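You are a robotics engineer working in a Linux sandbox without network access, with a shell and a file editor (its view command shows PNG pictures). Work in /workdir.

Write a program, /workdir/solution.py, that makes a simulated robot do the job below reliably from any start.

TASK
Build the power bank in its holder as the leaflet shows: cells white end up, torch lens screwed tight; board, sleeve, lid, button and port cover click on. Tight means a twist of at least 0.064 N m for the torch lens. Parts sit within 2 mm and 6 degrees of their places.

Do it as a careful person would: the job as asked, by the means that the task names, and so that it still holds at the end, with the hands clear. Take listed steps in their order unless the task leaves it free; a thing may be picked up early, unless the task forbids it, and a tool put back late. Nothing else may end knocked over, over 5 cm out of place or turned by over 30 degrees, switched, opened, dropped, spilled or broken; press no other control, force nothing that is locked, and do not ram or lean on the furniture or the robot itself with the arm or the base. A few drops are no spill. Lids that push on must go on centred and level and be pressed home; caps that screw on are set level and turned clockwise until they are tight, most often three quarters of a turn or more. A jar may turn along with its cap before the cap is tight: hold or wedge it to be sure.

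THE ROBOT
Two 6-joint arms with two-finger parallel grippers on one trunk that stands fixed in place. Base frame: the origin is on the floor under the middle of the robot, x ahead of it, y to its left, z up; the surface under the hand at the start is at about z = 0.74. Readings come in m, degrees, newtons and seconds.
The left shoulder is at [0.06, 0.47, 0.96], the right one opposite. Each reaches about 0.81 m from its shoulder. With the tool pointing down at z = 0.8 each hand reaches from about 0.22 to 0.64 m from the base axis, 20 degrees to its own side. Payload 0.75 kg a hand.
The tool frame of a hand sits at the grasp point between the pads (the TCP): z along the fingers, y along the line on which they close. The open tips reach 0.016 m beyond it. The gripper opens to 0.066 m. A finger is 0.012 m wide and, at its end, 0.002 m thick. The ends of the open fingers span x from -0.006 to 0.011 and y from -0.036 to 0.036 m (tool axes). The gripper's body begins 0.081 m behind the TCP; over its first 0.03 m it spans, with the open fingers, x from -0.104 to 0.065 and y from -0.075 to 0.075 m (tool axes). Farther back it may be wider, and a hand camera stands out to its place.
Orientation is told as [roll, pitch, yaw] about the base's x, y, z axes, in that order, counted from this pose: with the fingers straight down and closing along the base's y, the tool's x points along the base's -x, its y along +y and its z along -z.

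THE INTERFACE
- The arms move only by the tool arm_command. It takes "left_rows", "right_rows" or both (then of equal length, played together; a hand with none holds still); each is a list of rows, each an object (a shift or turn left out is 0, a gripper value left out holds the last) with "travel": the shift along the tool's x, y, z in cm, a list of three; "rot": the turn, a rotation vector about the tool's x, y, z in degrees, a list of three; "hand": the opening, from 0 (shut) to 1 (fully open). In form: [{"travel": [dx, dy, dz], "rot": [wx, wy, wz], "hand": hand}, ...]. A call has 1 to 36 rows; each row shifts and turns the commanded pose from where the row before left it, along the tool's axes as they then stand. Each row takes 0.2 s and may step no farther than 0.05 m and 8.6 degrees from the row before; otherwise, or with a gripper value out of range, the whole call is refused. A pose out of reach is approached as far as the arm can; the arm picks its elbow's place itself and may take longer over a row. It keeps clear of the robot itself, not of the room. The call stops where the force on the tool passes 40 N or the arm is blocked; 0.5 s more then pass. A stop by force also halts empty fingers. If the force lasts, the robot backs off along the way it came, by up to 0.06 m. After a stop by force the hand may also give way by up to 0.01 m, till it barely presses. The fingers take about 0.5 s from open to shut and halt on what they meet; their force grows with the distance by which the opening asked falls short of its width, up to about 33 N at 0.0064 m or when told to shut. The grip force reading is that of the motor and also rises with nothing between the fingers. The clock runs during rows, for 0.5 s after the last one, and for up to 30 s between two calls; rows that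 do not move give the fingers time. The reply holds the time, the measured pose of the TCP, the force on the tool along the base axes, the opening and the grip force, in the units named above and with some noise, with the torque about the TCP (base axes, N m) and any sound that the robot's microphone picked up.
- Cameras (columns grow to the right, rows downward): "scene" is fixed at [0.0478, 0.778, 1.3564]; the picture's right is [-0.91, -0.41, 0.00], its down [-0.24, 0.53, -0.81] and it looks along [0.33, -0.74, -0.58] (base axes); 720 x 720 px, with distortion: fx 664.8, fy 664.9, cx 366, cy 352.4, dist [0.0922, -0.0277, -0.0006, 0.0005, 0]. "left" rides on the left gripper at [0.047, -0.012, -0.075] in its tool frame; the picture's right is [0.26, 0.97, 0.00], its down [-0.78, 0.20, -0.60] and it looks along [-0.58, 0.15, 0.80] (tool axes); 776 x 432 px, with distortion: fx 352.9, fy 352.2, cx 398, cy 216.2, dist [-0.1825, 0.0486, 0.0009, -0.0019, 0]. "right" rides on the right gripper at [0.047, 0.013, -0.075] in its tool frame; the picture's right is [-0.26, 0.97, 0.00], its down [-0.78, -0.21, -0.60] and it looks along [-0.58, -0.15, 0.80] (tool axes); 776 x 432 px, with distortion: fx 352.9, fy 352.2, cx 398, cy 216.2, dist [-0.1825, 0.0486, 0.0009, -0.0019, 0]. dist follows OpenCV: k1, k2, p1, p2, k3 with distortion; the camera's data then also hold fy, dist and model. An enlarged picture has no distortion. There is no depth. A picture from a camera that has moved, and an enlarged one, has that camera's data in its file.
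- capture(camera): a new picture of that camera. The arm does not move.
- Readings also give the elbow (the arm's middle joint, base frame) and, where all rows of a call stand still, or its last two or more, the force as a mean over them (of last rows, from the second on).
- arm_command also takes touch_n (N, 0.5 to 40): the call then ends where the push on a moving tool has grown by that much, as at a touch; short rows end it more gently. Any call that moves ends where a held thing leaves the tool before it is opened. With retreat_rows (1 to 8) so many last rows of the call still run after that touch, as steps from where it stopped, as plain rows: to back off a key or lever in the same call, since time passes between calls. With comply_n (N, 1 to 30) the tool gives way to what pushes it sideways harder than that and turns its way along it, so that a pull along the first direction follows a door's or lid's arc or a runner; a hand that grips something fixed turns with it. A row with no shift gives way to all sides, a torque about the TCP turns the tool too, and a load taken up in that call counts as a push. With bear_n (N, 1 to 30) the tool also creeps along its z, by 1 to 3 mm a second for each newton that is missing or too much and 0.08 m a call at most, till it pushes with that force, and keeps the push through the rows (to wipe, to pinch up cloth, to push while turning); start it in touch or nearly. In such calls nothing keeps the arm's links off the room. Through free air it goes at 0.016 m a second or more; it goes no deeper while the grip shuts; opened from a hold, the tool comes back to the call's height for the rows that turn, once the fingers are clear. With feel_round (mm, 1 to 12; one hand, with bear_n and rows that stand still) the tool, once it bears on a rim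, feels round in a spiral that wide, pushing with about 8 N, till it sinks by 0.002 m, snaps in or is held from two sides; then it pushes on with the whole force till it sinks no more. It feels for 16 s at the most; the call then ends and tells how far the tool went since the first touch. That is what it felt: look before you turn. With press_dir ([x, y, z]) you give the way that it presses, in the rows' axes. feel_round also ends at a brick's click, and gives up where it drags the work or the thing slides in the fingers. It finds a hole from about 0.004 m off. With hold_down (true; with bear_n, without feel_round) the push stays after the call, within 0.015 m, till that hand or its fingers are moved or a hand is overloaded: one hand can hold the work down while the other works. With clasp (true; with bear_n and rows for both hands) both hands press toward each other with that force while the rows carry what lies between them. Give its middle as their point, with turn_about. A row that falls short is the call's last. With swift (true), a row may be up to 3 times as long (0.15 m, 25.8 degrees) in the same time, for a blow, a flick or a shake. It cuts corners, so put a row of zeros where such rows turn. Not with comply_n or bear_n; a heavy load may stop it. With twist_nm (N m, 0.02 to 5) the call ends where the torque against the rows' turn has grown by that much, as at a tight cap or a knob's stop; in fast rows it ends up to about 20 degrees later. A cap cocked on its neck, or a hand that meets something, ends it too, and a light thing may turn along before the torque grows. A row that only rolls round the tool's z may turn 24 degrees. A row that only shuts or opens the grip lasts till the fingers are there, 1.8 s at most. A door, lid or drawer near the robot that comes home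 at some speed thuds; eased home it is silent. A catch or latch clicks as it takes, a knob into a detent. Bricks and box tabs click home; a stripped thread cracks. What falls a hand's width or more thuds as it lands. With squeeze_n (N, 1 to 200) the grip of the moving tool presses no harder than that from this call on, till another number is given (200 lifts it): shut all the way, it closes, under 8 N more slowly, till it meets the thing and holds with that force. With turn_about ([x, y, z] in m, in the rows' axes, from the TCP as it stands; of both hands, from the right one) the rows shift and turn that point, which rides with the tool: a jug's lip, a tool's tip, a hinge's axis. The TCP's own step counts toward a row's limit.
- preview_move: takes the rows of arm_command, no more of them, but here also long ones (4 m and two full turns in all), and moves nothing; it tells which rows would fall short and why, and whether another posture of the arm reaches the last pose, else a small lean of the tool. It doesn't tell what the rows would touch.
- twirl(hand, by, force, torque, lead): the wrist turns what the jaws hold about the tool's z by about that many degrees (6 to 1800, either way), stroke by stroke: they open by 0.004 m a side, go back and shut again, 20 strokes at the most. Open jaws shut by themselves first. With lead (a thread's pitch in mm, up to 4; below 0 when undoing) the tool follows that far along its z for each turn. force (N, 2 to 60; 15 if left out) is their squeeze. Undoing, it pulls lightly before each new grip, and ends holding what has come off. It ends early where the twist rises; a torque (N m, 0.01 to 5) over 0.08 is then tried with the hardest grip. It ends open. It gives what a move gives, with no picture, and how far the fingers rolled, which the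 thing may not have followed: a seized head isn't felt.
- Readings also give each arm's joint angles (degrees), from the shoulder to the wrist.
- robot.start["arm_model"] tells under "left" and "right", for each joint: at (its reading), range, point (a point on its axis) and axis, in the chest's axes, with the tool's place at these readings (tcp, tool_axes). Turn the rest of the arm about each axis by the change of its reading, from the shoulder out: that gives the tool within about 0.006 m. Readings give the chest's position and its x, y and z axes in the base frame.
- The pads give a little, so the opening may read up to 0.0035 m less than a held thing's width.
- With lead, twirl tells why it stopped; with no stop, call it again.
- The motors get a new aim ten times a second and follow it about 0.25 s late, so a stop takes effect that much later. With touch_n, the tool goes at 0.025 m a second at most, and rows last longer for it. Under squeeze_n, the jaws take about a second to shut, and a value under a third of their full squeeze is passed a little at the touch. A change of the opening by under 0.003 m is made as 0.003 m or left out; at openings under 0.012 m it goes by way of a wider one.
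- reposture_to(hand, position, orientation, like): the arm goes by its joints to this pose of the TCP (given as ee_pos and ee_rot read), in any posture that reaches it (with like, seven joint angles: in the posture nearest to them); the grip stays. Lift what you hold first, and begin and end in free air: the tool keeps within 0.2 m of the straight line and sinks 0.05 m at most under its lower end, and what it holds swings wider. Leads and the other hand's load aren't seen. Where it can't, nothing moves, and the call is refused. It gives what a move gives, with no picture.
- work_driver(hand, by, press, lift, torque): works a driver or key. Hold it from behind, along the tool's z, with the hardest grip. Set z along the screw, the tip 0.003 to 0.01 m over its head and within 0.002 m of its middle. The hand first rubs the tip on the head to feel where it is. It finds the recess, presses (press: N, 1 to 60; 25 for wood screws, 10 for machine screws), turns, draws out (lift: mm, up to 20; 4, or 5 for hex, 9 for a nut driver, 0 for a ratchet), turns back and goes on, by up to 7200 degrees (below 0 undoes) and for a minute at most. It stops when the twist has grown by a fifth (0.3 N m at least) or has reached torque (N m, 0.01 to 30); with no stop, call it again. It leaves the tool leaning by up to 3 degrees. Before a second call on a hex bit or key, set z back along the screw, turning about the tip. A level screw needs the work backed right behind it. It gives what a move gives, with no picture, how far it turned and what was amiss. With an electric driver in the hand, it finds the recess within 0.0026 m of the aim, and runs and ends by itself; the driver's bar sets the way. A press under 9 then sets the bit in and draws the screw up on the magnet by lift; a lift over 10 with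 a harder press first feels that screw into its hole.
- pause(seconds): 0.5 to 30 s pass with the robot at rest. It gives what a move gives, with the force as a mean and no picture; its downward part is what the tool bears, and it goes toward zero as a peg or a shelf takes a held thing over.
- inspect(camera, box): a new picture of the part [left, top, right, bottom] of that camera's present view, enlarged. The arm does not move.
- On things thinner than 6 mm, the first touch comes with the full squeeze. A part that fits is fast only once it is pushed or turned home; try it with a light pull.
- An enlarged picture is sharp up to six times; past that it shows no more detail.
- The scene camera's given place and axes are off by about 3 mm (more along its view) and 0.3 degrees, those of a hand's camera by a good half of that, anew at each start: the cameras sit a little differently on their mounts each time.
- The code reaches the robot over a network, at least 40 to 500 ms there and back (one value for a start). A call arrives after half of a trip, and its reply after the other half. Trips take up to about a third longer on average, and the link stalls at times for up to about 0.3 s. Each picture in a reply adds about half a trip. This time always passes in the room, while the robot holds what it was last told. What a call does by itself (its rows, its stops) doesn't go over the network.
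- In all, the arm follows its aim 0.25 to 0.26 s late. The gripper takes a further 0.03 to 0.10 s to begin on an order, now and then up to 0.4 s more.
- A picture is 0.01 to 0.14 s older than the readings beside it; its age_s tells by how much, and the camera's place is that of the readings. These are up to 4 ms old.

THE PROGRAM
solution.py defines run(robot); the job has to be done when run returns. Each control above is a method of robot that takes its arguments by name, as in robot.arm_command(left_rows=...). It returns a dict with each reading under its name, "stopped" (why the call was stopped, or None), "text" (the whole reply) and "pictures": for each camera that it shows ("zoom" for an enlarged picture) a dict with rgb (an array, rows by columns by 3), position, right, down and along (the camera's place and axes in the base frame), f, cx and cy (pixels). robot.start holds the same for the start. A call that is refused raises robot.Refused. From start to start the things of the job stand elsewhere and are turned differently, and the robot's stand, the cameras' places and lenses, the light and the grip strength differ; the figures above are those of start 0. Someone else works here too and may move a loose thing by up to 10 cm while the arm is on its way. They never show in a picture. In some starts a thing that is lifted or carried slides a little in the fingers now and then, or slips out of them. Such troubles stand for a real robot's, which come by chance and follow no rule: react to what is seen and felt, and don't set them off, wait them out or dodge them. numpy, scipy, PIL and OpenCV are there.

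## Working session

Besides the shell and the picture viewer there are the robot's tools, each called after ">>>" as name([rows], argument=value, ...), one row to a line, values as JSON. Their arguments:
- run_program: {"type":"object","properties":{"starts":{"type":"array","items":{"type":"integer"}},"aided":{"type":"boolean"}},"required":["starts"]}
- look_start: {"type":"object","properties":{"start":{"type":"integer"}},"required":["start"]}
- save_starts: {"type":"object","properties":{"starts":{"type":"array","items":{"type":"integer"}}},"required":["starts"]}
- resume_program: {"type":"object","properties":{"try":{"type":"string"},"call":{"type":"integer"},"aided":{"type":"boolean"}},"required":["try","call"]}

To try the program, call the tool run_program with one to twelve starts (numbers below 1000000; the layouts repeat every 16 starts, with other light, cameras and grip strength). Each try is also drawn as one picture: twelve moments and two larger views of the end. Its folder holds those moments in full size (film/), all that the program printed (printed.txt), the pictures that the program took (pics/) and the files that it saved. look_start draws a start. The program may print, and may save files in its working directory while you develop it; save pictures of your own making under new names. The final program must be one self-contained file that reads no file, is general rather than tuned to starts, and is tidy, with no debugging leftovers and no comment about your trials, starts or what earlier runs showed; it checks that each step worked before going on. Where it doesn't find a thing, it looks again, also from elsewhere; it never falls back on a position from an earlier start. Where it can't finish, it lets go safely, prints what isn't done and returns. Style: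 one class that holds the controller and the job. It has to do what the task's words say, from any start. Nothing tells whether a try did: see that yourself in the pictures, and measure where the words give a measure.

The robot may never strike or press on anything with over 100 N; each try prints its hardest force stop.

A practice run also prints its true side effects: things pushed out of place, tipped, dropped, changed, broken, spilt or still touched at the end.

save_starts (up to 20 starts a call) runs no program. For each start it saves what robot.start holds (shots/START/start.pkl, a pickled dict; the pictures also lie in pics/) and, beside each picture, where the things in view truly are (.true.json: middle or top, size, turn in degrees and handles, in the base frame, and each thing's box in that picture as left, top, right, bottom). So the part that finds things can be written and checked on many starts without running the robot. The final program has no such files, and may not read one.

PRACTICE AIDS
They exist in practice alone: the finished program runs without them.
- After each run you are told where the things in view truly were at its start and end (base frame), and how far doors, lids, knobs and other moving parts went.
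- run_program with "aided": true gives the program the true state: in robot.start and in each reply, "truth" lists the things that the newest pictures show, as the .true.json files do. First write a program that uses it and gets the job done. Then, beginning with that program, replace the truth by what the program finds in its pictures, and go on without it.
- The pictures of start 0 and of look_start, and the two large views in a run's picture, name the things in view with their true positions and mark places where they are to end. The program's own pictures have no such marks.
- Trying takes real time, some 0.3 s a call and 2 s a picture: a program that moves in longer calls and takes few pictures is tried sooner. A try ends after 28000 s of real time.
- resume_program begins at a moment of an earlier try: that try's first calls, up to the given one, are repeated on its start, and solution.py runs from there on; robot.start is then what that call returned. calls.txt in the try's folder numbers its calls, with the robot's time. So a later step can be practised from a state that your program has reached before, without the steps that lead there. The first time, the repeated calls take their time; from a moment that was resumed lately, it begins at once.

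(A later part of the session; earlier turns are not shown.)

```bash
cd /workdir; cat src/d_parts.py
```

```text
# ---------------------------------------------------------------- the parts

LEANS = tuple(range(-48, 49, 8))


def grip_site(width, tip, low, top, slides=(0,), at=(0, 0), turn=0.0, cost=0.0, room=9, precise=True, leeway=2, leans=LEANS,
              flipped=False):
    """Where a part can be held, in mm and degrees.

    tip is the fingertips' height, low the lowest that a leaning tip may come, top that of the faces held, slides are shifts
    along them, room is how much wider the fingers open, leeway is how far off they may be in height, a site that isn't
    precise serves only to fetch the part, and one that is flipped is told for the part lying upside down.
    """
    return Record(width=width * MM, tip=tip * MM, low=low * MM, top=top * MM, slides=np.array(slides) * MM, at=np.array(at) * MM,
                  turn=turn * DEG, cost=cost, room=room * MM, precise=precise, leeway=leeway, leans=np.array(leans) * DEG,
                  flipped=flipped)


def underside_site(length, width, height):
    slides = (0,) if length == width else np.linspace(-1, 1, 5) * (length / 2 - 6)
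    return grip_site(width, max(height - 10, 0), max(height - 14, -1), height, slides, precise=False, leans=range(-46, 47, 23), flipped=True)


ROUND = 24
LONG = (0, -15, 15, -30, 30, -42, 42)
END_ON = range(16, 41, 8)
SIDEWAYS = (-120, -105, -90, -75, 75, 90, 105, 120)
KINDS = {
    "holder": Record(size=(160, 91, 17.5), turns=2, sites=[]),
    "tray": Record(size=(114, 51, 17.5), turns=2, sites=[]),
    "rack": Record(size=(184, 76, 17), turns=2, sites=[]),
    "blue": Record(size=(106, 43, 2), turns=2, sites=[grip_site(43, -0.8, -4, 1.3, LONG + (-47, 47), leeway=0.8)]),
    "deep": Record(size=(107, 44, 24), turns=2, sites=[grip_site(44, 14, 10, 24, LONG + (-47, 47))]),
    "cell": Record(size=(18, 18, 65), turns=ROUND, sites=[
        grip_site(18, 55, 46, 65, leans=[lean for lean in range(-64, 65, 8) if lean not in END_ON]),
        grip_site(18, 55, 46, 65, cost=8, leans=END_ON), grip_site(18, 55, 46, 65, cost=1, precise=False, leans=END_ON),
        grip_site(18, 36, 0, 65, cost=-8, precise=False, leans=SIDEWAYS)]),
    "shallow": Record(size=(107, 44, 11), turns=2, sites=[grip_site(44, 4, 1.5, 11, LONG)]),
    "red": Record(size=(100, 38, 10), turns=2, sites=[
        grip_site(11.5, 4.5, 3, 10, (0, -5, 5), leeway=1), grip_site(23.5, 4.5, 3, 10, turn=90, cost=0.5, leeway=1)]),
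    "board": Record(size=(96, 38, 14), turns=1, sites=[
        grip_site(38, 2.5, 1.2, 5.7, LONG, leeway=1), grip_site(20, 8, 6.8, 14, at=(35, 0), turn=90, cost=5, room=7, precise=False, leeway=1),
        *[grip_site(14, 7, 6.3, 10, at=(-38, 0), turn=turn, cost=7, precise=False, leeway=1) for turn in (30, 60, 90, 120, 150)]]),
    "sleeve": Record(size=(114, 51, 82), turns=2, sites=[
        grip_site(51.3, 70, 61, 82, LONG),
        *[grip_site(1.6, 70, 61, 82, (0, -10, 10), (56.2, 0), 90, 6, 14, False, flipped=flipped) for flipped in (False, True)]]),
    "lid": Record(size=(114, 51, 22), turns=1, sites=[grip_site(51.3, 9, 6, 16, LONG)]),
    "lens": Record(size=(27, 27, 12), turns=ROUND, sites=[
        grip_site(27, 5, 3.5, 12, leeway=1.2), grip_site(27, 6, 0, 12, cost=-8, precise=False, leans=SIDEWAYS)]),
    "button": Record(size=(13, 13, 9), turns=ROUND, sites=[
        grip_site(12.8, 5, 4.2, 9, room=7, leeway=0.8), grip_site(12.8, 4.5, -1, 9, cost=-8, precise=False, leans=SIDEWAYS)]),
    "cover": Record(size=(28, 20, 8), turns=2, sites=[grip_site(20.2, 5.2, 4.5, 8.3, leeway=0.8), grip_site(28, 5.2, 4.5, 8.3, turn=90, cost=0.3, leeway=0.8)]),
}
WOBBLE = {"blue": 2, "board": 1.2, "cell": 1}
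SMALL_PARTS = ("lens", "cover", "button")
TIPPED = 69 * DEG
SIDE_RESTS = {"sleeve": [rot_x(np.pi / 2), rot_y(np.pi / 2)], "lens": [rot_y(np.pi / 2)], "button": [rot_y(np.pi / 2)],
              "cover": [rot_x(TIPPED), rot_y(TIPPED)]}
FINGER_FACE = np.array([(x * (TIP_HALF_WIDTH + 0.29 * back), 0, -back) for x in np.linspace(-1, 1, 21) for back in np.arange(0, 0.0085, 0.0005)])


@cache
def grips_of(kind):
    """The ways to hold a part: the tool's pose in the part's axes, the point between the pads that bears it, its width and a cost."""
    grips = []
    for site in KINDS[kind].sites + [underside_site(*KINDS[kind].size)] * (kind != "cell"):
        frame = inverse(resting(kind, rot_x(np.pi * site.flipped)))
        for side in (0, np.pi) if KINDS[kind].turns == 1 or site.at.any() else (0,):
            for lean in site.leans:
                R = rot_z(site.turn + side) @ DOWN @ rot_y(lean)
                height = max(site.tip, site.low + TIP_HALF_WIDTH * abs(np.sin(lean)))
                face = FINGER_FACE @ R.T + height * UP
                touching = face[face[:, 2] < site.top].mean(0)
                for slide in site.slides:
                    middle = np.r_[site.at + slide * rot_z(site.turn)[:2, 0], touching[2]]
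                    tool = pose(R, middle - touching + height * UP - R @ TIP_MIDDLE)
                    grips.append(Record(pose=frame @ tool, pad=apply(inverse(tool), middle), width=site.width, opening=site.width + site.room,
                                        lean=lean, precise=site.precise, leeway=site.leeway,
                                        cost=site.cost + (abs(lean - 5 * DEG) / (24 * DEG)) ** 2 + (slide / 0.025) ** 2))
    return grips


@cache
def holds_of(kind, roll=0.0):
    """The tool's poses for each grip, by the part's symmetries; roll tilts the line on which the fingers close."""
    holds = []
    for grip in grips_of(kind):
        middle, R = apply(grip.pose, grip.pad), rotation(roll * np.cross(UP, grip.pose[:3, 1]))
        rolled = pose(R, middle - R @ middle - grip.width * abs(roll) / 4 * UP) @ grip.pose
        holds.append([turn @ rolled for turn in symmetries(kind)])
    return np.array(holds)


def symmetries(kind):
    return [flat_pose(0, 0, 0, 2 * np.pi * k / KINDS[kind].turns) for k in range(KINDS[kind].turns)]


def likest(kind, where, hold, like):
    """The pose of a hold on a part, in the symmetric way that is most like a given pose."""
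    best = min((where @ turn @ hold for turn in symmetries(kind)), key=lambda T: np.linalg.norm(difference(T, like)[3:]))
    if KINDS[kind].turns == ROUND:
        best = where @ flat_pose(0, 0, 0, difference(like, best)[3:] @ where[:3, 2]) @ inverse(where) @ best
    return best


def middle_of(kind, where):
    return apply(where, (0, 0, KINDS[kind].size[2] * MM / 2))


def resting(kind, R):
    """The pose of a part that is turned by R and stands centred on the origin."""
    length, width, height = KINDS[kind].size
    box = grid_points((-length / 2, length / 2), (-width / 2, width / 2), (0, height)) @ R.T
    return pose(R, -np.r_[box.mean(0)[:2], box[:, 2].min()])


def rests_of(kind):
    """The ways in which a part may lie on the table, upright first."""
    return [resting(kind, R) for R in [np.eye(3), rot_x(np.pi)] + SIDE_RESTS.get(kind, [])]


def halfway(part):
    """The poses on the way to upright: a thick part that has fallen over on its end, a flat one tipped over its balance."""
    length, _, height = np.array(KINDS[part.kind].size) * MM
    if height > 0.4 * length:
        return [resting(part.kind, rot_y(np.pi / 2))] if tilt_of(part.pose) > 30 * DEG else []
    tipped = pose(rot_y(TIPPED), (length / 2, 0, 0.012)) @ pose(None, (-length / 2, 0, 0))
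    return [tipped, tipped @ flat_pose(0, 0, 0, np.pi)][:3 - KINDS[part.kind].turns] if tilt_of(part.pose) > 120 * DEG else []


def fallen(thing):
    return tilt_of(thing.pose) > 10 * DEG


def hull_points(kind):
    length, width, height = KINDS[kind].size
    if KINDS[kind].turns == ROUND:
        ring = circles(width, count=8)[0]
    else:
        ring = oblong(length, width, -0.8, step=13)[0]
    return np.vstack([raised(ring, z) for z in np.linspace(0, height, 2 + int(height // 25))]) * MM


TRUNK = (np.array([(1.0, 0, 0), UP]), np.array([0.176, 0.86]))


def fixtures_round(holder):
    """The leaflet that leans behind the holder and the wall behind that, as solids."""
    facing = flat_pose(*holder[:3, 3], wrap(yaw_of(holder) + np.pi / 2, np.pi))
    leaflet = Record(kind="solid", normals=np.array([rot_y(30 * DEG) @ (-1, 0, 0), (0, 1, 0), (0, -1, 0), UP]),
                     offsets=np.array([-0.114 * np.cos(30 * DEG), 0.218, 0.218, 0.27]))
    wall = Record(kind="solid", normals=np.array([[-1.0, 0, 0]]), offsets=np.array([-0.31]))
    return placed_solids(Record(shape=[leaflet, wall], pose=facing))


def recipe(slack, rim=None, seat=None, leave=0.0, force=0, spot=None, cants=(0,), over=None, jostle=0.25):
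    """How a part is set in its place, by heights above that place in mm.

    slack is how well it has to be lined up (mm level, mm up, degrees of tilt and of turn), rim is where it has to find
    an opening, seat holds the heights at which it stands beside and in a close fit, and leave is where it is let go.
    force snaps it home, if need be pressing on spot, cants are the tilts toward the robot at which it still goes in,
    over holds a part that it has to pass first, with the height of that, and jostle is how far a touch moves what is built.
    """
    entry = max(rim or 0, *(seat or (0,)), leave) * MM
    return Record(slack=slack, rim=rim and rim * MM, seat=seat and np.array(seat) * MM, leave=leave * MM, entry=entry,
                  top=over[1] * MM if over else entry, over=over and over[0], force=force, spot=spot and np.array(spot) * MM,
                  cants=cants, cant=0.0, jostle=jostle, tips=False)


RECIPES = {
    "table": recipe((3, 2, 1.5, 4), seat=(0, 0), jostle=0),
    "tip": recipe((4, 3, 2, 5), jostle=0),
    "blue": recipe((0.4, 1.5, 0.8, 0.3), leave=13, cants=(0, 4, 8)),
    "deep": recipe((0.35, 1, 0.6, 0.25), rim=7, cants=(0, 4, 7)),
    "cell": recipe((0.5, 1.2, 1, 10), rim=23.5, leave=12),
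    "shallow": recipe((0.45, 1, 0.6, 0.3), rim=7.5, leave=-2),
    "red": recipe((0.5, 1, 0.8, 0.5), seat=(1, 1)),
    "board": recipe((0.5, 1, 0.8, 0.6), seat=(4.1, 0.8), force=32, spot=(4, 0, 11)),
    "sleeve": recipe((0.6, 1.2, 0.6, 0.5), rim=22, seat=(5.7, 1.5), force=32, over=("shallow", 65.5), jostle=1),
    "lid": recipe((0.6, 1, 0.6, 0.5), seat=(4.2, 1.2), force=32, spot=(5, 0, 16)),
    "lens": recipe((0.6, 1, 1, 10), seat=(6.8, 3.8)),
    "cover": recipe((0.5, 1, 1, 1.2), seat=(5.2, 1.5), leave=2.5, force=26, spot=(0, 0, 8.3)),
    "button": recipe((0.5, 1, 1, 10), seat=(4, 1.2), leave=2, force=26, spot=(0, 0, 9)),
}

# The leaflet's steps: each part, what it is set on, and where on that (mm).
STEPS = ([("blue", "tray", (0, 0, 9)), ("deep", "tray", (0, 0, 10.2))]
         + [("cell", "deep", (x, y, 0.5)) for x, y in sorted(HOLES, key=lambda p: (-p[1], -p[0]))]
         + [("shallow", "deep", (0, 0, 57.2)), ("red", "shallow", (0, 0, 9)), ("board", "red", (0, 0, 5.7)),
            ("sleeve", "holder", (0, 0, 12)), ("lid", "sleeve", (0, 0, 76)),
            ("lens", "lid", (-38, 0, 16)), ("cover", "lid", (35, 0, 10.8)), ("button", "lid", (-12, 0, 12))])
LATE_PARTS = [kind for kind, _, _ in STEPS[12:]]
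```

```bash
cd /workdir; sed -n 1,400p src/f_main.py
```

```text
# ---------------------------------------------------------------- the builder

SPARE = 0.005
STIFFNESS = np.array([200, 285, 285, 69, 165, 10])
SHOULDER = np.eye(6)[1]
MOST_TRIM = np.r_[[0.006] * 3, [0.7 * DEG] * 3]
LEVEL = np.array([1, 1, 0, 0, 0, 1])
SUNK = 0.0014

# An arm's errors are its joints' offsets and twists of its base, its hand and its camera's mount.
JOINTS, BASE, DRIFT, MOUNT = (slice(6 * k, 6 * k + 6) for k in range(4))
ARM_SPREADS = (np.eye(6) * (2 * DEG) ** 2, spread_of(3, 0.4), spread_of(0.35, 0.06), spread_of((2, 2, 3), 0.25))
PICTURE_SPREAD = spread_of(0.1, 0.1)
SHIFT = spread_of((1.5, 1.5, 0.3), (0.7, 0.7, 1))
NUDGES = (spread_of((2.5, 2.5, 0.5), (1, 1, 2)), spread_of((7, 7, 4), (4, 4, 7)))
SLIPS = ((1.2, 0.3, 1.5, 1), (3, 0.5, 4, 2), (8, 0.5, 14, 2))
DROPS = (spread_of(3, 3), spread_of((12, 12, 8), (6, 6, 14)))
LET_GO = spread_of((1.5, 1.5, 2), 1.5)
MOST_THINGS = 28
RELAY_COST = 7
ROLL, ROLL_COST = 7 * DEG, 9
LEAST_MERIT = 0.3
SURVEY = ((0.3, (0.25, 0.34, 0.43, 0.52, 0.61, 0.70)), (0.06, (0.66, 0.55, 0.45, 0.35, 0.25)))
CLEAR_SIGHT = 22 * DEG
WHITE_END = 0.15
TWIST = 0.09
SCREW_SQUEEZE = 8

# How far a part may be off its place (mm level, mm up, degrees of tilt and of turn) to be home, on its seat, or near.
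HOME, CELL_HOME, ON_SEAT, NEAR = (3, 2.6, 2.6, 3), (5, 6, 6, 180), (3, 7, 8, 7), (14, 14, 20, 20)


def reach_cost(spare):
    return np.where(spare < SPARE, np.inf, (np.maximum(0.04 - spare, 0) / 0.025) ** 2 + (np.maximum(0.012 - spare, 0) / 0.004) ** 2)


def upright_enough(heights):
    """Whether a tool points down and closes about level, by the upward parts of its x, y and z axes."""
    return (heights[..., 2] < -0.4) & (np.abs(heights[..., 1]) < 0.45)


def looseness(shoulder, q):
    """How far each joint droops under the arm's weight, and how far its friction holds it back."""
    T = forward(shoulder, q)[0]
    reach = np.linalg.norm((wrist_of(T) + 0.07 * T[:3, 2] - shoulder)[:2])
    return np.array([0, 2.2 * reach, 0.45, 0, 0, 0]) * DEG, np.array([0.07, 1.65 * reach, 0.25, 0.1, 0.12, 0.1]) * DEG


def slack_scale(slack):
    return np.r_[np.array(slack)[[0, 0, 1]] * MM, np.array(slack)[[2, 2, 3]] * DEG]


class Builder:
    """Keeps a map of the bench and of the arms' own errors, and builds the power bank by it."""

    def __init__(self, robot):
        self.robot, self.reply = robot, robot.start
        self.things = []
        self.watched = []
        self.snapped = False
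        self.failures = []
        self.empty_grasps = 0
        self.rehearsed = set()
        self.fixtures = [TRUNK]
        self.bare = np.zeros(PLAN.shape[:2], bool)
        self.spread = np.zeros((48 + 6 * MOST_THINGS,) * 2)
        chest = pose(np.array(self.reply["chest axes"]).T, self.reply["chest position"])
        self.arms = []
        for k, name in enumerate(HANDS):
            read = read_pose(self.reply, name)
            self.arms.append(Record(
                name=name, shoulder=apply(chest, self.reply["arm_model"][name]["point"][1]), aim=read, looked_from=read,
                mount=inverse(read) @ camera_pose(self.reply["pictures"][name]), looks=0, error=np.zeros(24),
                slot=np.arange(24 * k, 24 * k + 24), trim=np.zeros(6), misses=0, wood=None, held=None, grip=None, width=0.0,
                shaken=False))
            for part, spread in zip((JOINTS, BASE, DRIFT, MOUNT), ARM_SPREADS):
                self.forget(self.arms[k].slot[part], spread)
        for arm in self.arms:
            self.anchor(arm)

    def call(self, control, **arguments):
        self.reply = getattr(self.robot, control)(**arguments)
        self.listen(self.reply)
        return self.reply

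    def listen(self, reply):
        """Notes whether the part at hand was last heard snapping in or popping out."""
        for sound in re.findall(r"\b(snap|pop)\b", reply.get("text", "")):
            self.snapped = sound == "snap"

    # ------------------------------------------------------------ the map

    def forget(self, slot, spread):
        self.spread[slot, :] = self.spread[:, slot] = 0
        self.spread[np.ix_(slot, slot)] = spread

    def loosen(self, thing, spread):
        self.spread[np.ix_(thing.slot, thing.slot)] += spread

    def tie(self, thing, base, spread):
        """Makes the map as sure of a thing as of the base that it stands on, but for the given spread."""
        L = lever(base.pose[:3, 3], thing.pose[:3, 3])
        self.spread[thing.slot, :] = L @ self.spread[base.slot, :]
        self.spread[:, thing.slot] = self.spread[:, base.slot] @ L.T
        self.loosen(thing, spread)

    def play(self, arm, slide, across, pivot, wobbles):
        """The spread of a held part that slides along the pads and across them (mm), pivots (degrees) and wobbles between them."""
        wobble = wobbles * WOBBLE.get(arm.held.kind, 0.5)
        L = lever(arm.grip.pad, arm.held.in_hand[:3, 3])
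        return L @ spread_of((slide, across, slide), (wobble, pivot, wobble)) @ L.T

    def add_thing(self, kind, where, spread):
        first = min(set(range(48, len(self.spread), 6)) - {thing.slot[0] for thing in self.things})
        thing = Record(kind=kind, shape=SHAPES[kind], pose=where, slot=np.arange(first, first + 6), in_hand=None,
                       built=False, seen=None, step=None)
        self.things.append(thing)
        self.forget(thing.slot, spread)
        return thing

    def remove(self, thing):
        self.things = [other for other in self.things if other is not thing]

    def all_of(self, kind):
        return [thing for thing in self.things if thing.kind == kind]

    def reading(self, arm):
        return read_pose(self.reply, arm.name)

    def base_error(self, arm):
        return nudged(pose(None, arm.shoulder), arm.error[BASE]) @ pose(None, -arm.shoulder)

    def tool(self, arm, read=None):
        """Where the tool truly is at a reading, by default the latest."""
        q = joints_for(arm.shoulder, self.reading(arm) if read is None else read) + arm.error[JOINTS]
        return nudged(self.base_error(arm) @ forward(arm.shoulder, q)[0], arm.error[DRIFT])

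    def joints_at(self, arm, T):
        """The joint readings at which the tool truly is at T."""
        return joints_for(arm.shoulder, inverse(self.base_error(arm)) @ nudged(T, -arm.error[DRIFT])) - arm.error[JOINTS]

    def spare(self, arm, T):
        """The reach that is left with the tool truly at T."""
        read = forward(arm.shoulder, self.joints_at(arm, T))[0]
        return min(spare_reach(arm.shoulder, wrist_of(read)), spare_reach(arm.shoulder, wrist_of(T)) + 0.005)

    def in_reach(self, arm, T):
        """T, drawn in toward the shoulder as far as need be."""
        T = drawn_in(arm.shoulder, T)
        return drawn_in(arm.shoulder, T, SPARE + spare_reach(arm.shoulder, wrist_of(T)) - self.spare(arm, T))

    def solids(self, leave_out=(), near=None, within=0.0):
        return [solid for thing in self.things if not any(thing is other for other in leave_out)
                and (near is None or np.linalg.norm((thing.pose[:3, 3] - near)[:2]) < within + KINDS[thing.kind].size[0] * MM / 2)
                for solid in placed_solids(thing)]

    def green_solids(self, grow, leave_out=None):
        return [solid for thing in self.things if thing.kind in ("cell", "board") and thing is not leave_out
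                for solid in placed_solids(thing, grow)]

    def place_view(self, view):
        arm = view.arm
        view.tool = self.tool(arm, view.read)
        view.pose = view.tool @ nudged(arm.mount, arm.error[MOUNT])
        if arm.held:
            arm.held.pose = view.tool @ arm.held.in_hand

    def relative_motion(self, view, thing):
        """How a thing moves against a camera with each number of the map."""
        arm, at, A = view.arm, thing.pose[:3, 3], np.zeros((6, len(self.spread)))
        A[:, arm.slot[MOUNT]] = -lever(view.pose[:3, 3], at) @ turned_axes(view.tool)
        if thing is arm.held:
            A[:, thing.slot] = turned_axes(view.tool)
        else:
            A[:, thing.slot] = np.eye(6)
            A[:, arm.slot[JOINTS]] = -jacobian(arm.shoulder, joints_for(arm.shoulder, view.read) + arm.error[JOINTS], at)
            A[:, arm.slot[BASE]] = -lever(arm.shoulder, at)
            A[:, arm.slot[DRIFT]] = -lever(view.tool[:3, 3], at)
        return A

    def learn(self, found):
        """Carries what a picture showed about one thing over to the whole map."""
        gain = self.spread @ found.motion.T @ np.linalg.inv(found.before)
        self.spread -= gain @ (found.before - found.spread) @ gain.T
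        self.spread = (self.spread + self.spread.T) / 2
        change = gain @ found.twist
        for arm in self.arms:
            arm.error += change[arm.slot]
        for thing in self.things:
            if thing.in_hand is None:
                thing.pose = nudged(thing.pose, change[thing.slot])
            else:
                thing.in_hand = nudged(thing.in_hand, change[thing.slot])

    def examine(self, view, thing, search=None, doubt=np.zeros((6, 6))):
        """Fits a thing to a picture near where the map has it, searching as widely as the map is unsure."""
        A = self.relative_motion(view, thing)
        spread = A @ self.spread @ A.T + A[:, thing.slot] @ doubt @ A[:, thing.slot].T + PICTURE_SPREAD
        middle = (view.pose[:3, 3] + thing.pose[:3, 3]) / 2
        body = changed(thing, others=self.solids([thing], middle, np.linalg.norm((middle - thing.pose[:3, 3])[:2]) + 0.06),
                       green=self.green_solids(0.5 * MM, thing) if thing.kind == "cell" else [])
        found = max((fit(view, changed(body, pose=guess), thing.pose, spread)
                     for guess in rough_fits(view, body, spread if search is None else search)),
                    key=lambda f: f.share * f.count ** 0.2 * np.exp(-0.01 * f.surprise))
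        found.motion, found.before, found.doubt = A, spread, doubt
        width = np.sqrt(np.trace(spread[:3, :3])) if search is None else 0
        if width > WIDE_SEARCH:
            found.good = found.share > (0.9 if width > 2.5 * WIDE_SEARCH else 0.8) and found.count > max(20, 0.5 * found.whole)
        else:
            least = 0.35 if thing.built and found.surprise < 18 and not doubt.any() else 0.55
            found.good = found.share > least and found.count * found.share >= 10
        found.good &= found.surprise < 60 and all(np.linalg.norm(middle_of(other.kind, other.pose) - middle_of(thing.kind, found.pose)) > 0.011
                                                  for other in self.all_of(thing.kind) if other is not thing)
        return found

    def doubts(self, arm, thing):
        """The spreads by which a thing may have moved since it was last seen."""
        if thing is arm.held:
            return [self.play(arm, *slip) for slip in SLIPS]
        if thing.built:
            return () if thing.kind in ("tray", "deep") else (SHIFT,)
        return () if thing.kind == "holder" else NUDGES

    def match(self, view, thing, watched=False):
        """Looks for a thing near where the map has it, farther off if it is watched, and learns from it if it is there."""
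        hull = hull_points(thing.kind)
        if not in_picture(view, project(view, apply(thing.pose, hull))).any():
            return None
        found = self.examine(view, thing)
        for doubt in self.doubts(view.arm, thing):
            settled = found.good and found.surprise < 18
            if (settled and found.share > 0.85 * watched) or not (found.good or watched):
                break
            again = self.examine(view, thing, doubt=doubt)
            if thing.built:
                again.good &= again.share > 0.8 and again.count > 40
            jump = np.linalg.norm(apply(again.pose, hull) - apply(found.pose, hull), axis=1).max() / MM
            if again.good and again.share > (found.share + 0.01 * jump + (0.05 if settled else -0.1) if found.good else min(0.75, found.share + 0.25)):
                found = again
        if found.good and (thing is not view.arm.held or view.arm.shaken or found.doubt.any()):
            view.arm.shaken &= thing is not view.arm.held
            self.loosen(thing, found.doubt)
            self.learn(found)
            self.place_view(view)
        return found

    def turn_to(self, view):
        """Makes a picture the one that the map learns from; the hand's drift differs from place to place."""
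        arm = view.arm
        way = difference(view.read, arm.looked_from)
        kept, drift = np.exp(-0.05 - np.linalg.norm(way[:3]) / 0.15 - np.linalg.norm(way[3:])), arm.slot[DRIFT]
        arm.looked_from = view.read
        arm.error[DRIFT] *= kept
        self.spread[drift, :] *= kept
        self.spread[:, drift] *= kept
        self.spread[np.ix_(drift, drift)] += (1 - kept ** 2) * ARM_SPREADS[2]
        self.place_view(view)

    def picture(self, arm):
        reply = self.robot.capture(camera=arm.name)
        picture = reply["pictures"][arm.name]
        self.listen(reply)
        arm.looks += 1
        arm.mount = nudged(arm.mount, difference(inverse(self.reading(arm)) @ camera_pose(picture), arm.mount) / arm.looks)
        view = make_view(picture, finger_screens(self.reply[arm.name + "_width"], nudged(arm.mount, arm.error[MOUNT])))
        view.arm, view.read, view.wood = arm, camera_pose(picture) @ inverse(arm.mount), arm.wood
        self.turn_to(view)
        return view

    def look(self, arm):
        """Takes a picture and brings the map into line with it."""
        view = self.picture(arm)
        for thing in sorted(self.things, key=lambda t: -KINDS[t.kind].size[0] / np.linalg.norm(t.pose[:3, 3] - view.pose[:3, 3])):
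            thing.seen = self.match(view, thing, any(thing is other for other in self.watched))
        if arm.wood is not None:
            self.chart(view)
        return view

    # ------------------------------------------------------------ finding

    def sightings(self, view, kind):
        """The things of a kind that a picture shows standing on the table and the map hasn't."""
        self.place_view(view)
        sightings = []
        for patch in patches(view, SIGNS[kind], {"cell": 12, "rack": 8}.get(kind, 3)):
            for flip in (0, np.pi) if KINDS[kind].turns == 1 else (0,):
                guess = flat_pose(*patch.place, SIGNS[kind].foot, patch.yaw + flip)
                if self.taken(kind, guess):
                    continue
                thing = self.add_thing(kind, guess, SIGNS[kind].spread)
                found = self.examine(view, thing, spread_of((4, 4, 0.1), (0.1, 0.1, 1 if KINDS[kind].turns == ROUND else 4)))
                self.remove(thing)
                merit = found.share ** 2 * found.count / (found.count + 0.3 * found.whole) * (0.5 + 0.6 * patch.score)
                if found.share > 0.7 and found.surprise < 20 and found.count > max(25, 0.45 * found.whole) and merit > LEAST_MERIT:
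                    sightings.append(Record(view=view, place=inverse(view.pose) @ found.pose, merit=merit))
        return sightings

    def taken(self, kind, where):
        middle = middle_of(kind, where)
        return clearance(middle[None], self.fixtures) < 0 or any(
            (np.abs(apply(inverse(thing.pose), middle)[:2]) < np.array(KINDS[thing.kind].size[:2]) * MM / 2 + 0.003).all()
            for thing in self.things if thing.in_hand is None and (thing.kind, kind) != ("rack", "cell") and not fallen(thing))

    def discover(self, views, kind, near=None):
        """Adds to the map what these pictures show best of a kind, till it has as many as there are; tells whether it found any."""
        missing = self.missing(kind)
        for sighting in sorted([each for view in views for each in self.sightings(view, kind)], key=lambda s: -s.merit):
            self.turn_to(sighting.view)
            seen = sighting.view.pose @ sighting.place
            where = flat_pose(*seen[:2, 3], SIGNS[kind].foot, yaw_of(seen))
            if self.missing(kind) and not self.taken(kind, where) and (near is None or np.linalg.norm((where - near)[:2, 3]) < 0.16):
                self.adopt(kind, where, SIGNS[kind].spread, sighting.view, views, spread_of(1, 0.5))
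        return self.missing(kind) < missing

    def vote(self, view, thing, found):
        """1 if a picture bears a thing out, -1 if it speaks against it, and 0 if it shows too little of it."""
        if found and thing.kind == "cell" and not fallen(thing):
            white = whiteness(view, thing.pose, self.solids([thing]))
            if white is not None:
                return 1 if white > WHITE_END and found.share > 0.5 else -1
        return 0 if not found or found.count <= 0.4 * found.whole else 1 if found.share > 0.6 else -1

    def adopt(self, kind, where, spread, view, views, search=None):
        """Enters a thing in the map if a picture shows it near a pose and the other pictures don't speak against it."""
        self.turn_to(view)
        before = self.spread.copy(), [arm.error.copy() for arm in self.arms], [(thing.pose, thing.in_hand) for thing in self.things]
        thing = self.add_thing(kind, where, spread)
        found = self.examine(view, thing, search)
        votes = [1 if found.good else -1]
        if found.good:
            self.learn(found)
            for other in sorted(views, key=lambda v: (v.arm is not view.arm, np.linalg.norm(difference(v.read, view.read))))[1:]:
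                self.turn_to(other)
                votes.append(self.vote(other, thing, self.match(other, thing)))
        if sum(votes) < 1 + (search is None):
            self.remove(thing)
            self.spread = before[0]
            for arm, error in zip(self.arms, before[1]):
                arm.error = error
            for other, poses in zip(self.things, before[2]):
                other.pose, other.in_hand = poses
            return False
        if kind == "holder":
            self.fixtures += fixtures_round(thing.pose)
        return True

    def missing(self, kind):
        return (10 if kind == "cell" else 1) - len(self.all_of(kind))

    def vantage(self, arm, eye, target, above_axis=CLEAR_SIGHT):
        """The tool's pose at which the camera sees a target from a place, clear of the fingers."""
        sight = unit(np.subtract(target, eye))
        right = unit(np.cross((1, 0, 0), sight))
        camera = pose(np.c_[right, np.cross(sight, right), sight] @ rot_x(-above_axis), eye)
        return camera @ inverse(arm.mount)

    def view_from(self, arm, goal):
        if min(goal[2, 3], self.tool(arm)[2, 3]) > TABLE + 0.2:
            self.slide(arm, goal, 0.03, opening=FULL_OPENING)
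        else:
            self.travel(arm, goal, FULL_OPENING)
        return self.look(arm)

    def survey(self, kinds, offset=0.0):
        """Looks over the whole bench with both hands' cameras."""
        views = []
        for arm in self.arms:
            self.make_room(arm)
            side = np.sign(arm.shoulder[1])
            goals = [self.vantage(arm, (0.22 + 0.3 * (x - 0.24), side * (y + offset), 1.09), (x + offset, side * (y + offset), TABLE))
                     for y, xs in SURVEY for x in xs]
            own = [self.view_from(arm, self.in_reach(arm, goal)) for goal in goals]
            arm.wood = wood_colour(own) if arm.wood is None else arm.wood
            for view in own:
                view.wood = arm.wood
            views += own
        for kind in kinds:
            self.discover(views, kind)
        for view in views:
            self.place_view(view)
            self.chart(view)
        return views

    def chart(self, view):
        """Notes where a picture shows the bare table."""
        self.bare |= from_above(view, "wood", 0) > 0.6

    def look_round(self, place):
        """Pictures of a place from as far apart as the nearer arm can take them."""
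        arm = min(self.arms, key=lambda a: np.linalg.norm(a.shoulder - place))
        self.make_room(arm)
        solids = self.solids() + self.fixtures
        stands = []
        for zenith in np.array([45, 30, 15]) * DEG:
            for azimuth in np.arange(12) * 30 * DEG:
                side = rot_z(azimuth) @ rot_y(zenith) @ UP
                T = self.vantage(arm, place + side * 0.25 / np.cos(zenith) ** 0.5, place, 15 * DEG)
                if self.stance_cost(arm, T, FULL_OPENING, solids, 0) < np.inf and self.gaps(T, FULL_OPENING, solids).min() > 5:
```

```bash
cd /workdir; sed -n 400,613p src/f_main.py
```

```text
                if self.stance_cost(arm, T, FULL_OPENING, solids, 0) < np.inf and self.gaps(T, FULL_OPENING, solids).min() > 5:
                    stands.append((side, T))
        chosen = stands[:1]
        while len(chosen) < min(5, len(stands)):
            chosen.append(min(stands, key=lambda stand: max(stand[0] @ side for side, _ in chosen)))
        return [self.view_from(arm, T) for _, T in sorted(chosen, key=lambda stand: stand[0][1])]

    def stray_green(self, views, points):
        """How far the pictures agree (-1 to 1) that something green, which the map hasn't, is at each point."""
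        solids, green = self.solids(), self.green_solids(1.5 * MM)
        votes, voters = np.zeros(len(points)), np.ones(len(points))
        for view in views:
            self.place_view(view)
            eye, pixels = view.pose[:3, 3], project(view, points)
            rows = np.flatnonzero(in_picture(view, pixels))
            rows = rows[~out_of_sight(view, points[rows], solids) & ~blocked(2 * points[rows] - eye, eye, green)]
            votes[rows] += 2 * sample(colour_match(view, "green"), pixels[rows]) - 1
            voters[rows] += 1
        return votes / voters

    def discover_fallen(self, views, near):
        """Adds to the map a cell that lies or leans near a place; tells whether there is one."""
        origin = np.r_[near[:2], TABLE]
        score, middle, axis = best_rod(self.stray_green(views, ROOM.reshape(-1, 3) + origin).reshape(ROOM.shape[:3]))
        ends = [pose(pointing(way), origin + middle) @ pose(None, (0, 0, -0.0325)) for way in (axis, -axis)]
        if score < 0.15 or not any(self.adopt("cell", end, spread_of(4, (6, 6, 8)), view, views) for view in views for end in ends):
            return False
        cell = self.things[-1]
        ends, others = (cell.pose, cell.pose @ UPENDED), self.solids([cell])
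        for view in views:
            self.place_view(view)
        signs = [[white - WHITE_END for view in views if (white := whiteness(view, end, others)) is not None] for end in ends]
        cell.pose = ends[np.argmax([max(each, default=0.05 * end[2, 2]) for each, end in zip(signs, ends)])]
        self.forget(cell.slot, spread_of(2.5, 3))
        return True

    def search_round(self, kind, guesses):
        """Looks for a thing that the map hasn't at some poses and round the first of them; tells whether it was found."""
        near = guesses[0]
        views = self.look_round(middle_of(kind, near))

        def at_guesses(spread):
            return any(self.adopt(kind, guess, spread, view, views) for guess in guesses for view in views)

        return (at_guesses(DROPS[0]) or self.discover(views, kind, near)
                or (kind == "cell" and self.discover_fallen(views, near[:3, 3])) or at_guesses(DROPS[1]))

    def search(self, kind, guesses=()):
        """Finds a thing that the map hasn't: where it is guessed to be first, then all over the bench."""
        missing = self.missing(kind)
        if guesses and self.search_round(kind, guesses):
            return
        for offset in (0.04, -0.04):
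            views = self.survey([kind], offset)
            if kind == "cell" and self.missing(kind) == missing:
                places = PLAN[::2, ::2]
                green = [self.stray_green(views, raised(places.reshape(-1, 2), TABLE + z)) for z in (0.009, 0.026)]
                best = uniform_filter(np.max(green, axis=0).reshape(places.shape[:2]), 5).argmax()
                self.search_round(kind, [flat_pose(*places.reshape(-1, 2)[best], TABLE)])
            if self.missing(kind) < missing:
                return
        raise LookupError(f"the {kind} is nowhere to be seen")

    # ------------------------------------------------------------ moving

    def send(self, arm, aims, opening=None, **options):
        """Commands the arm through poses as it reads them; tells whether it was stopped."""
        steps = [arm.aim]
        for T in aims:
            steps += between(steps[-1], drawn_in(arm.shoulder, T), 0.045, 8 * DEG)
        stopped = False
        for first in range(1, len(steps), 36):
            rows = []
            for T in steps[first:first + 36]:
                # The robot takes a row to two decimals, so the aim has to add up the rounded rows.
                step = inverse(arm.aim) @ T
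                travel, rot = np.round(100 * step[:3, 3], 2), np.round(rotation_vector(step[:3, :3]) / DEG, 2)
                arm.aim = arm.aim @ pose(rotation(rot * DEG), travel / 100)
                rows.append({"travel": travel.tolist(), "rot": rot.tolist()})
            if opening is not None:
                rows[0]["hand"] = float(np.clip(opening / FULL_OPENING, 0, 1))
            stopped = bool(self.call("arm_command", **{arm.name + "_rows": rows}, **options)["stopped"])
            if stopped or "out of reach" in self.reply["text"]:
                arm.aim = self.reading(arm)
                self.anchor(arm)
            if stopped:
                break
        if arm.held:
            arm.held.pose = self.tool(arm) @ arm.held.in_hand
            if opening is None and self.reply[arm.name + "_width"] < arm.width - 0.0038:
                raise RuntimeError(f"the {self.detach(arm).kind} left the fingers")
        return stopped

    def joints(self, arm):
        return joints_for(arm.shoulder, self.reading(arm))

    def aim_for(self, arm, q, drive=0.0):
        """The command that brings the joints to q, each driven against its friction one way or the other (-1 to 1)."""
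        droop, friction = looseness(arm.shoulder, q)
        return nudged(forward(arm.shoulder, q + drive * friction - droop)[0], arm.trim)

    def anchor(self, arm):
        """Sets the arm's command, which stops and limits leave unknown, to where the arm stands."""
        aim = drawn_in(arm.shoulder, self.aim_for(arm, self.joints(arm)))
        with suppress(self.robot.Refused):
            self.call("reposture_to", hand=arm.name, position=aim[:3, 3].tolist(), orientation=read_angles(aim),
                      like=self.reply[arm.name + "_joint angles"])
            arm.aim = aim

    def strain(self, arm, point):
        """How far the joints' commands have to lead for a point of the tool to press down with a newton."""
        return jacobian(arm.shoulder, self.joints(arm), apply(self.reading(arm), point))[:3].T @ -UP / STIFFNESS

    def follow(self, arm, path, opening=None, lead=0.0, **options):
        """Moves the tool along true poses, leading each joint by what its friction holds it back."""
        q, drive, aims = self.joints(arm), np.zeros(6), []
        for T in path:
            step = self.joints_at(arm, T) - q
            q = q + step
            drive = np.clip(drive + 8 * step / looseness(arm.shoulder, q)[1], -1, 1)
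            aims.append(self.aim_for(arm, q + lead, drive))
        return self.send(arm, aims + aims[-1:], opening, **options)

    def slide(self, arm, goal, step=0.012, **options):
        return self.follow(arm, between(self.tool(arm), goal, step, 5 * DEG), **options)

    def miss(self, arm, goal, point):
        """The twist from the tool to its goal, told about a point in the tool's axes."""
        return difference(goal @ pose(None, point), self.tool(arm) @ pose(None, point))

    def tap(self, arm, goal, point, depth=0.0, lift=0.005):
        """Comes down on a pose, or so much past it, by the shoulder alone, which repeats far better than a move of all joints."""
        q = self.joints_at(arm, goal)
        rate = jacobian(arm.shoulder, q, apply(goal, point))[2, 1]
        high, low = (q + SHOULDER * height / rate for height in (lift, -depth))
        self.send(arm, [self.aim_for(arm, high, -SHOULDER)] * 2
                  + [self.aim_for(arm, low + share * (high - low), SHOULDER) for share in (1, 0.5, 0, 0)])

    def correct(self, arm, miss, point):
        """Makes later commands at this place allow for a part of a miss; the rest is chance."""
        tool = self.tool(arm)
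        arm.misses += 1
        arm.trim = np.clip(arm.trim + max(1 / (arm.misses + 0.8), 0.3) * lever(apply(tool, point), tool[:3, 3]) @ miss, -MOST_TRIM, MOST_TRIM)

    def steer(self, arm, goal, slack, point=TIP_MIDDLE, tries=6):
        """Brings the tool to its goal in free air, within the slack (mm level, mm up, degrees of tilt and of turn)."""
        for _ in range(tries):
            self.tap(arm, goal, point)
            miss = self.miss(arm, goal, point)
            self.correct(arm, miss, point)
            if np.abs(miss / slack_scale(slack)).max() < 1:
                return True
        return False

    def outline_points(self, arm, opening):
        points = [finger_points(opening), BODY_POINTS]
        if arm.held:
            points.append(apply(arm.held.in_hand, hull_points(arm.held.kind)))
        return np.vstack(points)

    def way(self, arm, start, goal, pull=0.0):
        """Poses on the straight line to a goal, turning as the joints do; pull bows the line toward the robot."""
        a, b = (joints_for(arm.shoulder, T) for T in (start, goal))
        count = int(max(np.abs(b - a).sum() / (9 * DEG), np.linalg.norm(difference(start, goal)[:3]) / 0.03)) + 1
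        return [self.in_reach(arm, pose(forward(arm.shoulder, a + share * (b - a))[0][:3, :3],
                                        (1 - share) * start[:3, 3] + share * goal[:3, 3] - (pull * np.sin(np.pi * share), 0, 0)))
                for share in np.linspace(0, 1, count + 1)]

    def route(self, arm, goal):
        """A way to the goal that goes up, across above everything, and down."""
        start = self.tool(arm)
        points = self.outline_points(arm, FULL_OPENING)
        solids = self.solids([arm.held]) + self.fixtures
        best = (-np.inf, None)
        for rise in np.arange(0, 0.16, 0.02):
            for pull in (0, 0.05):
                ends = []
                for T in (start, goal):
                    height = max(start[2, 3], goal[2, 3], TABLE + 0.085 - (apply(T, points)[:, 2].min() - T[2, 3])) + rise
                    ends.append(self.in_reach(arm, shifted(T, (0, 0, height - T[2, 3]))))
                across = self.way(arm, *ends, pull)
                swept = np.vstack([apply(T, points) for T in across])
                margin = min(clearance(swept, solids), swept[:, 2].min() - TABLE - 0.05)
                if margin > best[0] + 0.002:
                    best = (margin, across)
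                if best[0] > 0.02:
                    break
            if best[0] > 0.02:
                break
        across = best[1]
        return between(start, across[0], 0.025, 8 * DEG) + across + across[-1:] + between(across[-1], goal, 0.02, 8 * DEG)

    def travel(self, arm, goal, opening=None):
        arm.trim, arm.misses = np.zeros(6), 0
        self.anchor(arm)
        return self.follow(arm, self.route(arm, goal), opening)

    def park(self, arm):
        side = np.sign(arm.shoulder[1])
        rest = pose(rot_z(-side * 30 * DEG) @ DOWN, arm.shoulder + (0.26, -side * 0.06, 0.03))
        if np.linalg.norm(difference(rest, self.tool(arm))[:3]) > 0.03:
            self.travel(arm, rest)

    def make_room(self, arm):
        for other in self.arms:
            if other is not arm:
                self.park(other)

    def set_fingers(self, arm, opening, **options):
        return self.send(arm, [arm.aim] * 3, opening, **options)

    def rise(self, arm, height, step=0.012):
        self.slide(arm, self.in_reach(arm, shifted(self.tool(arm), height * UP)), step)
```

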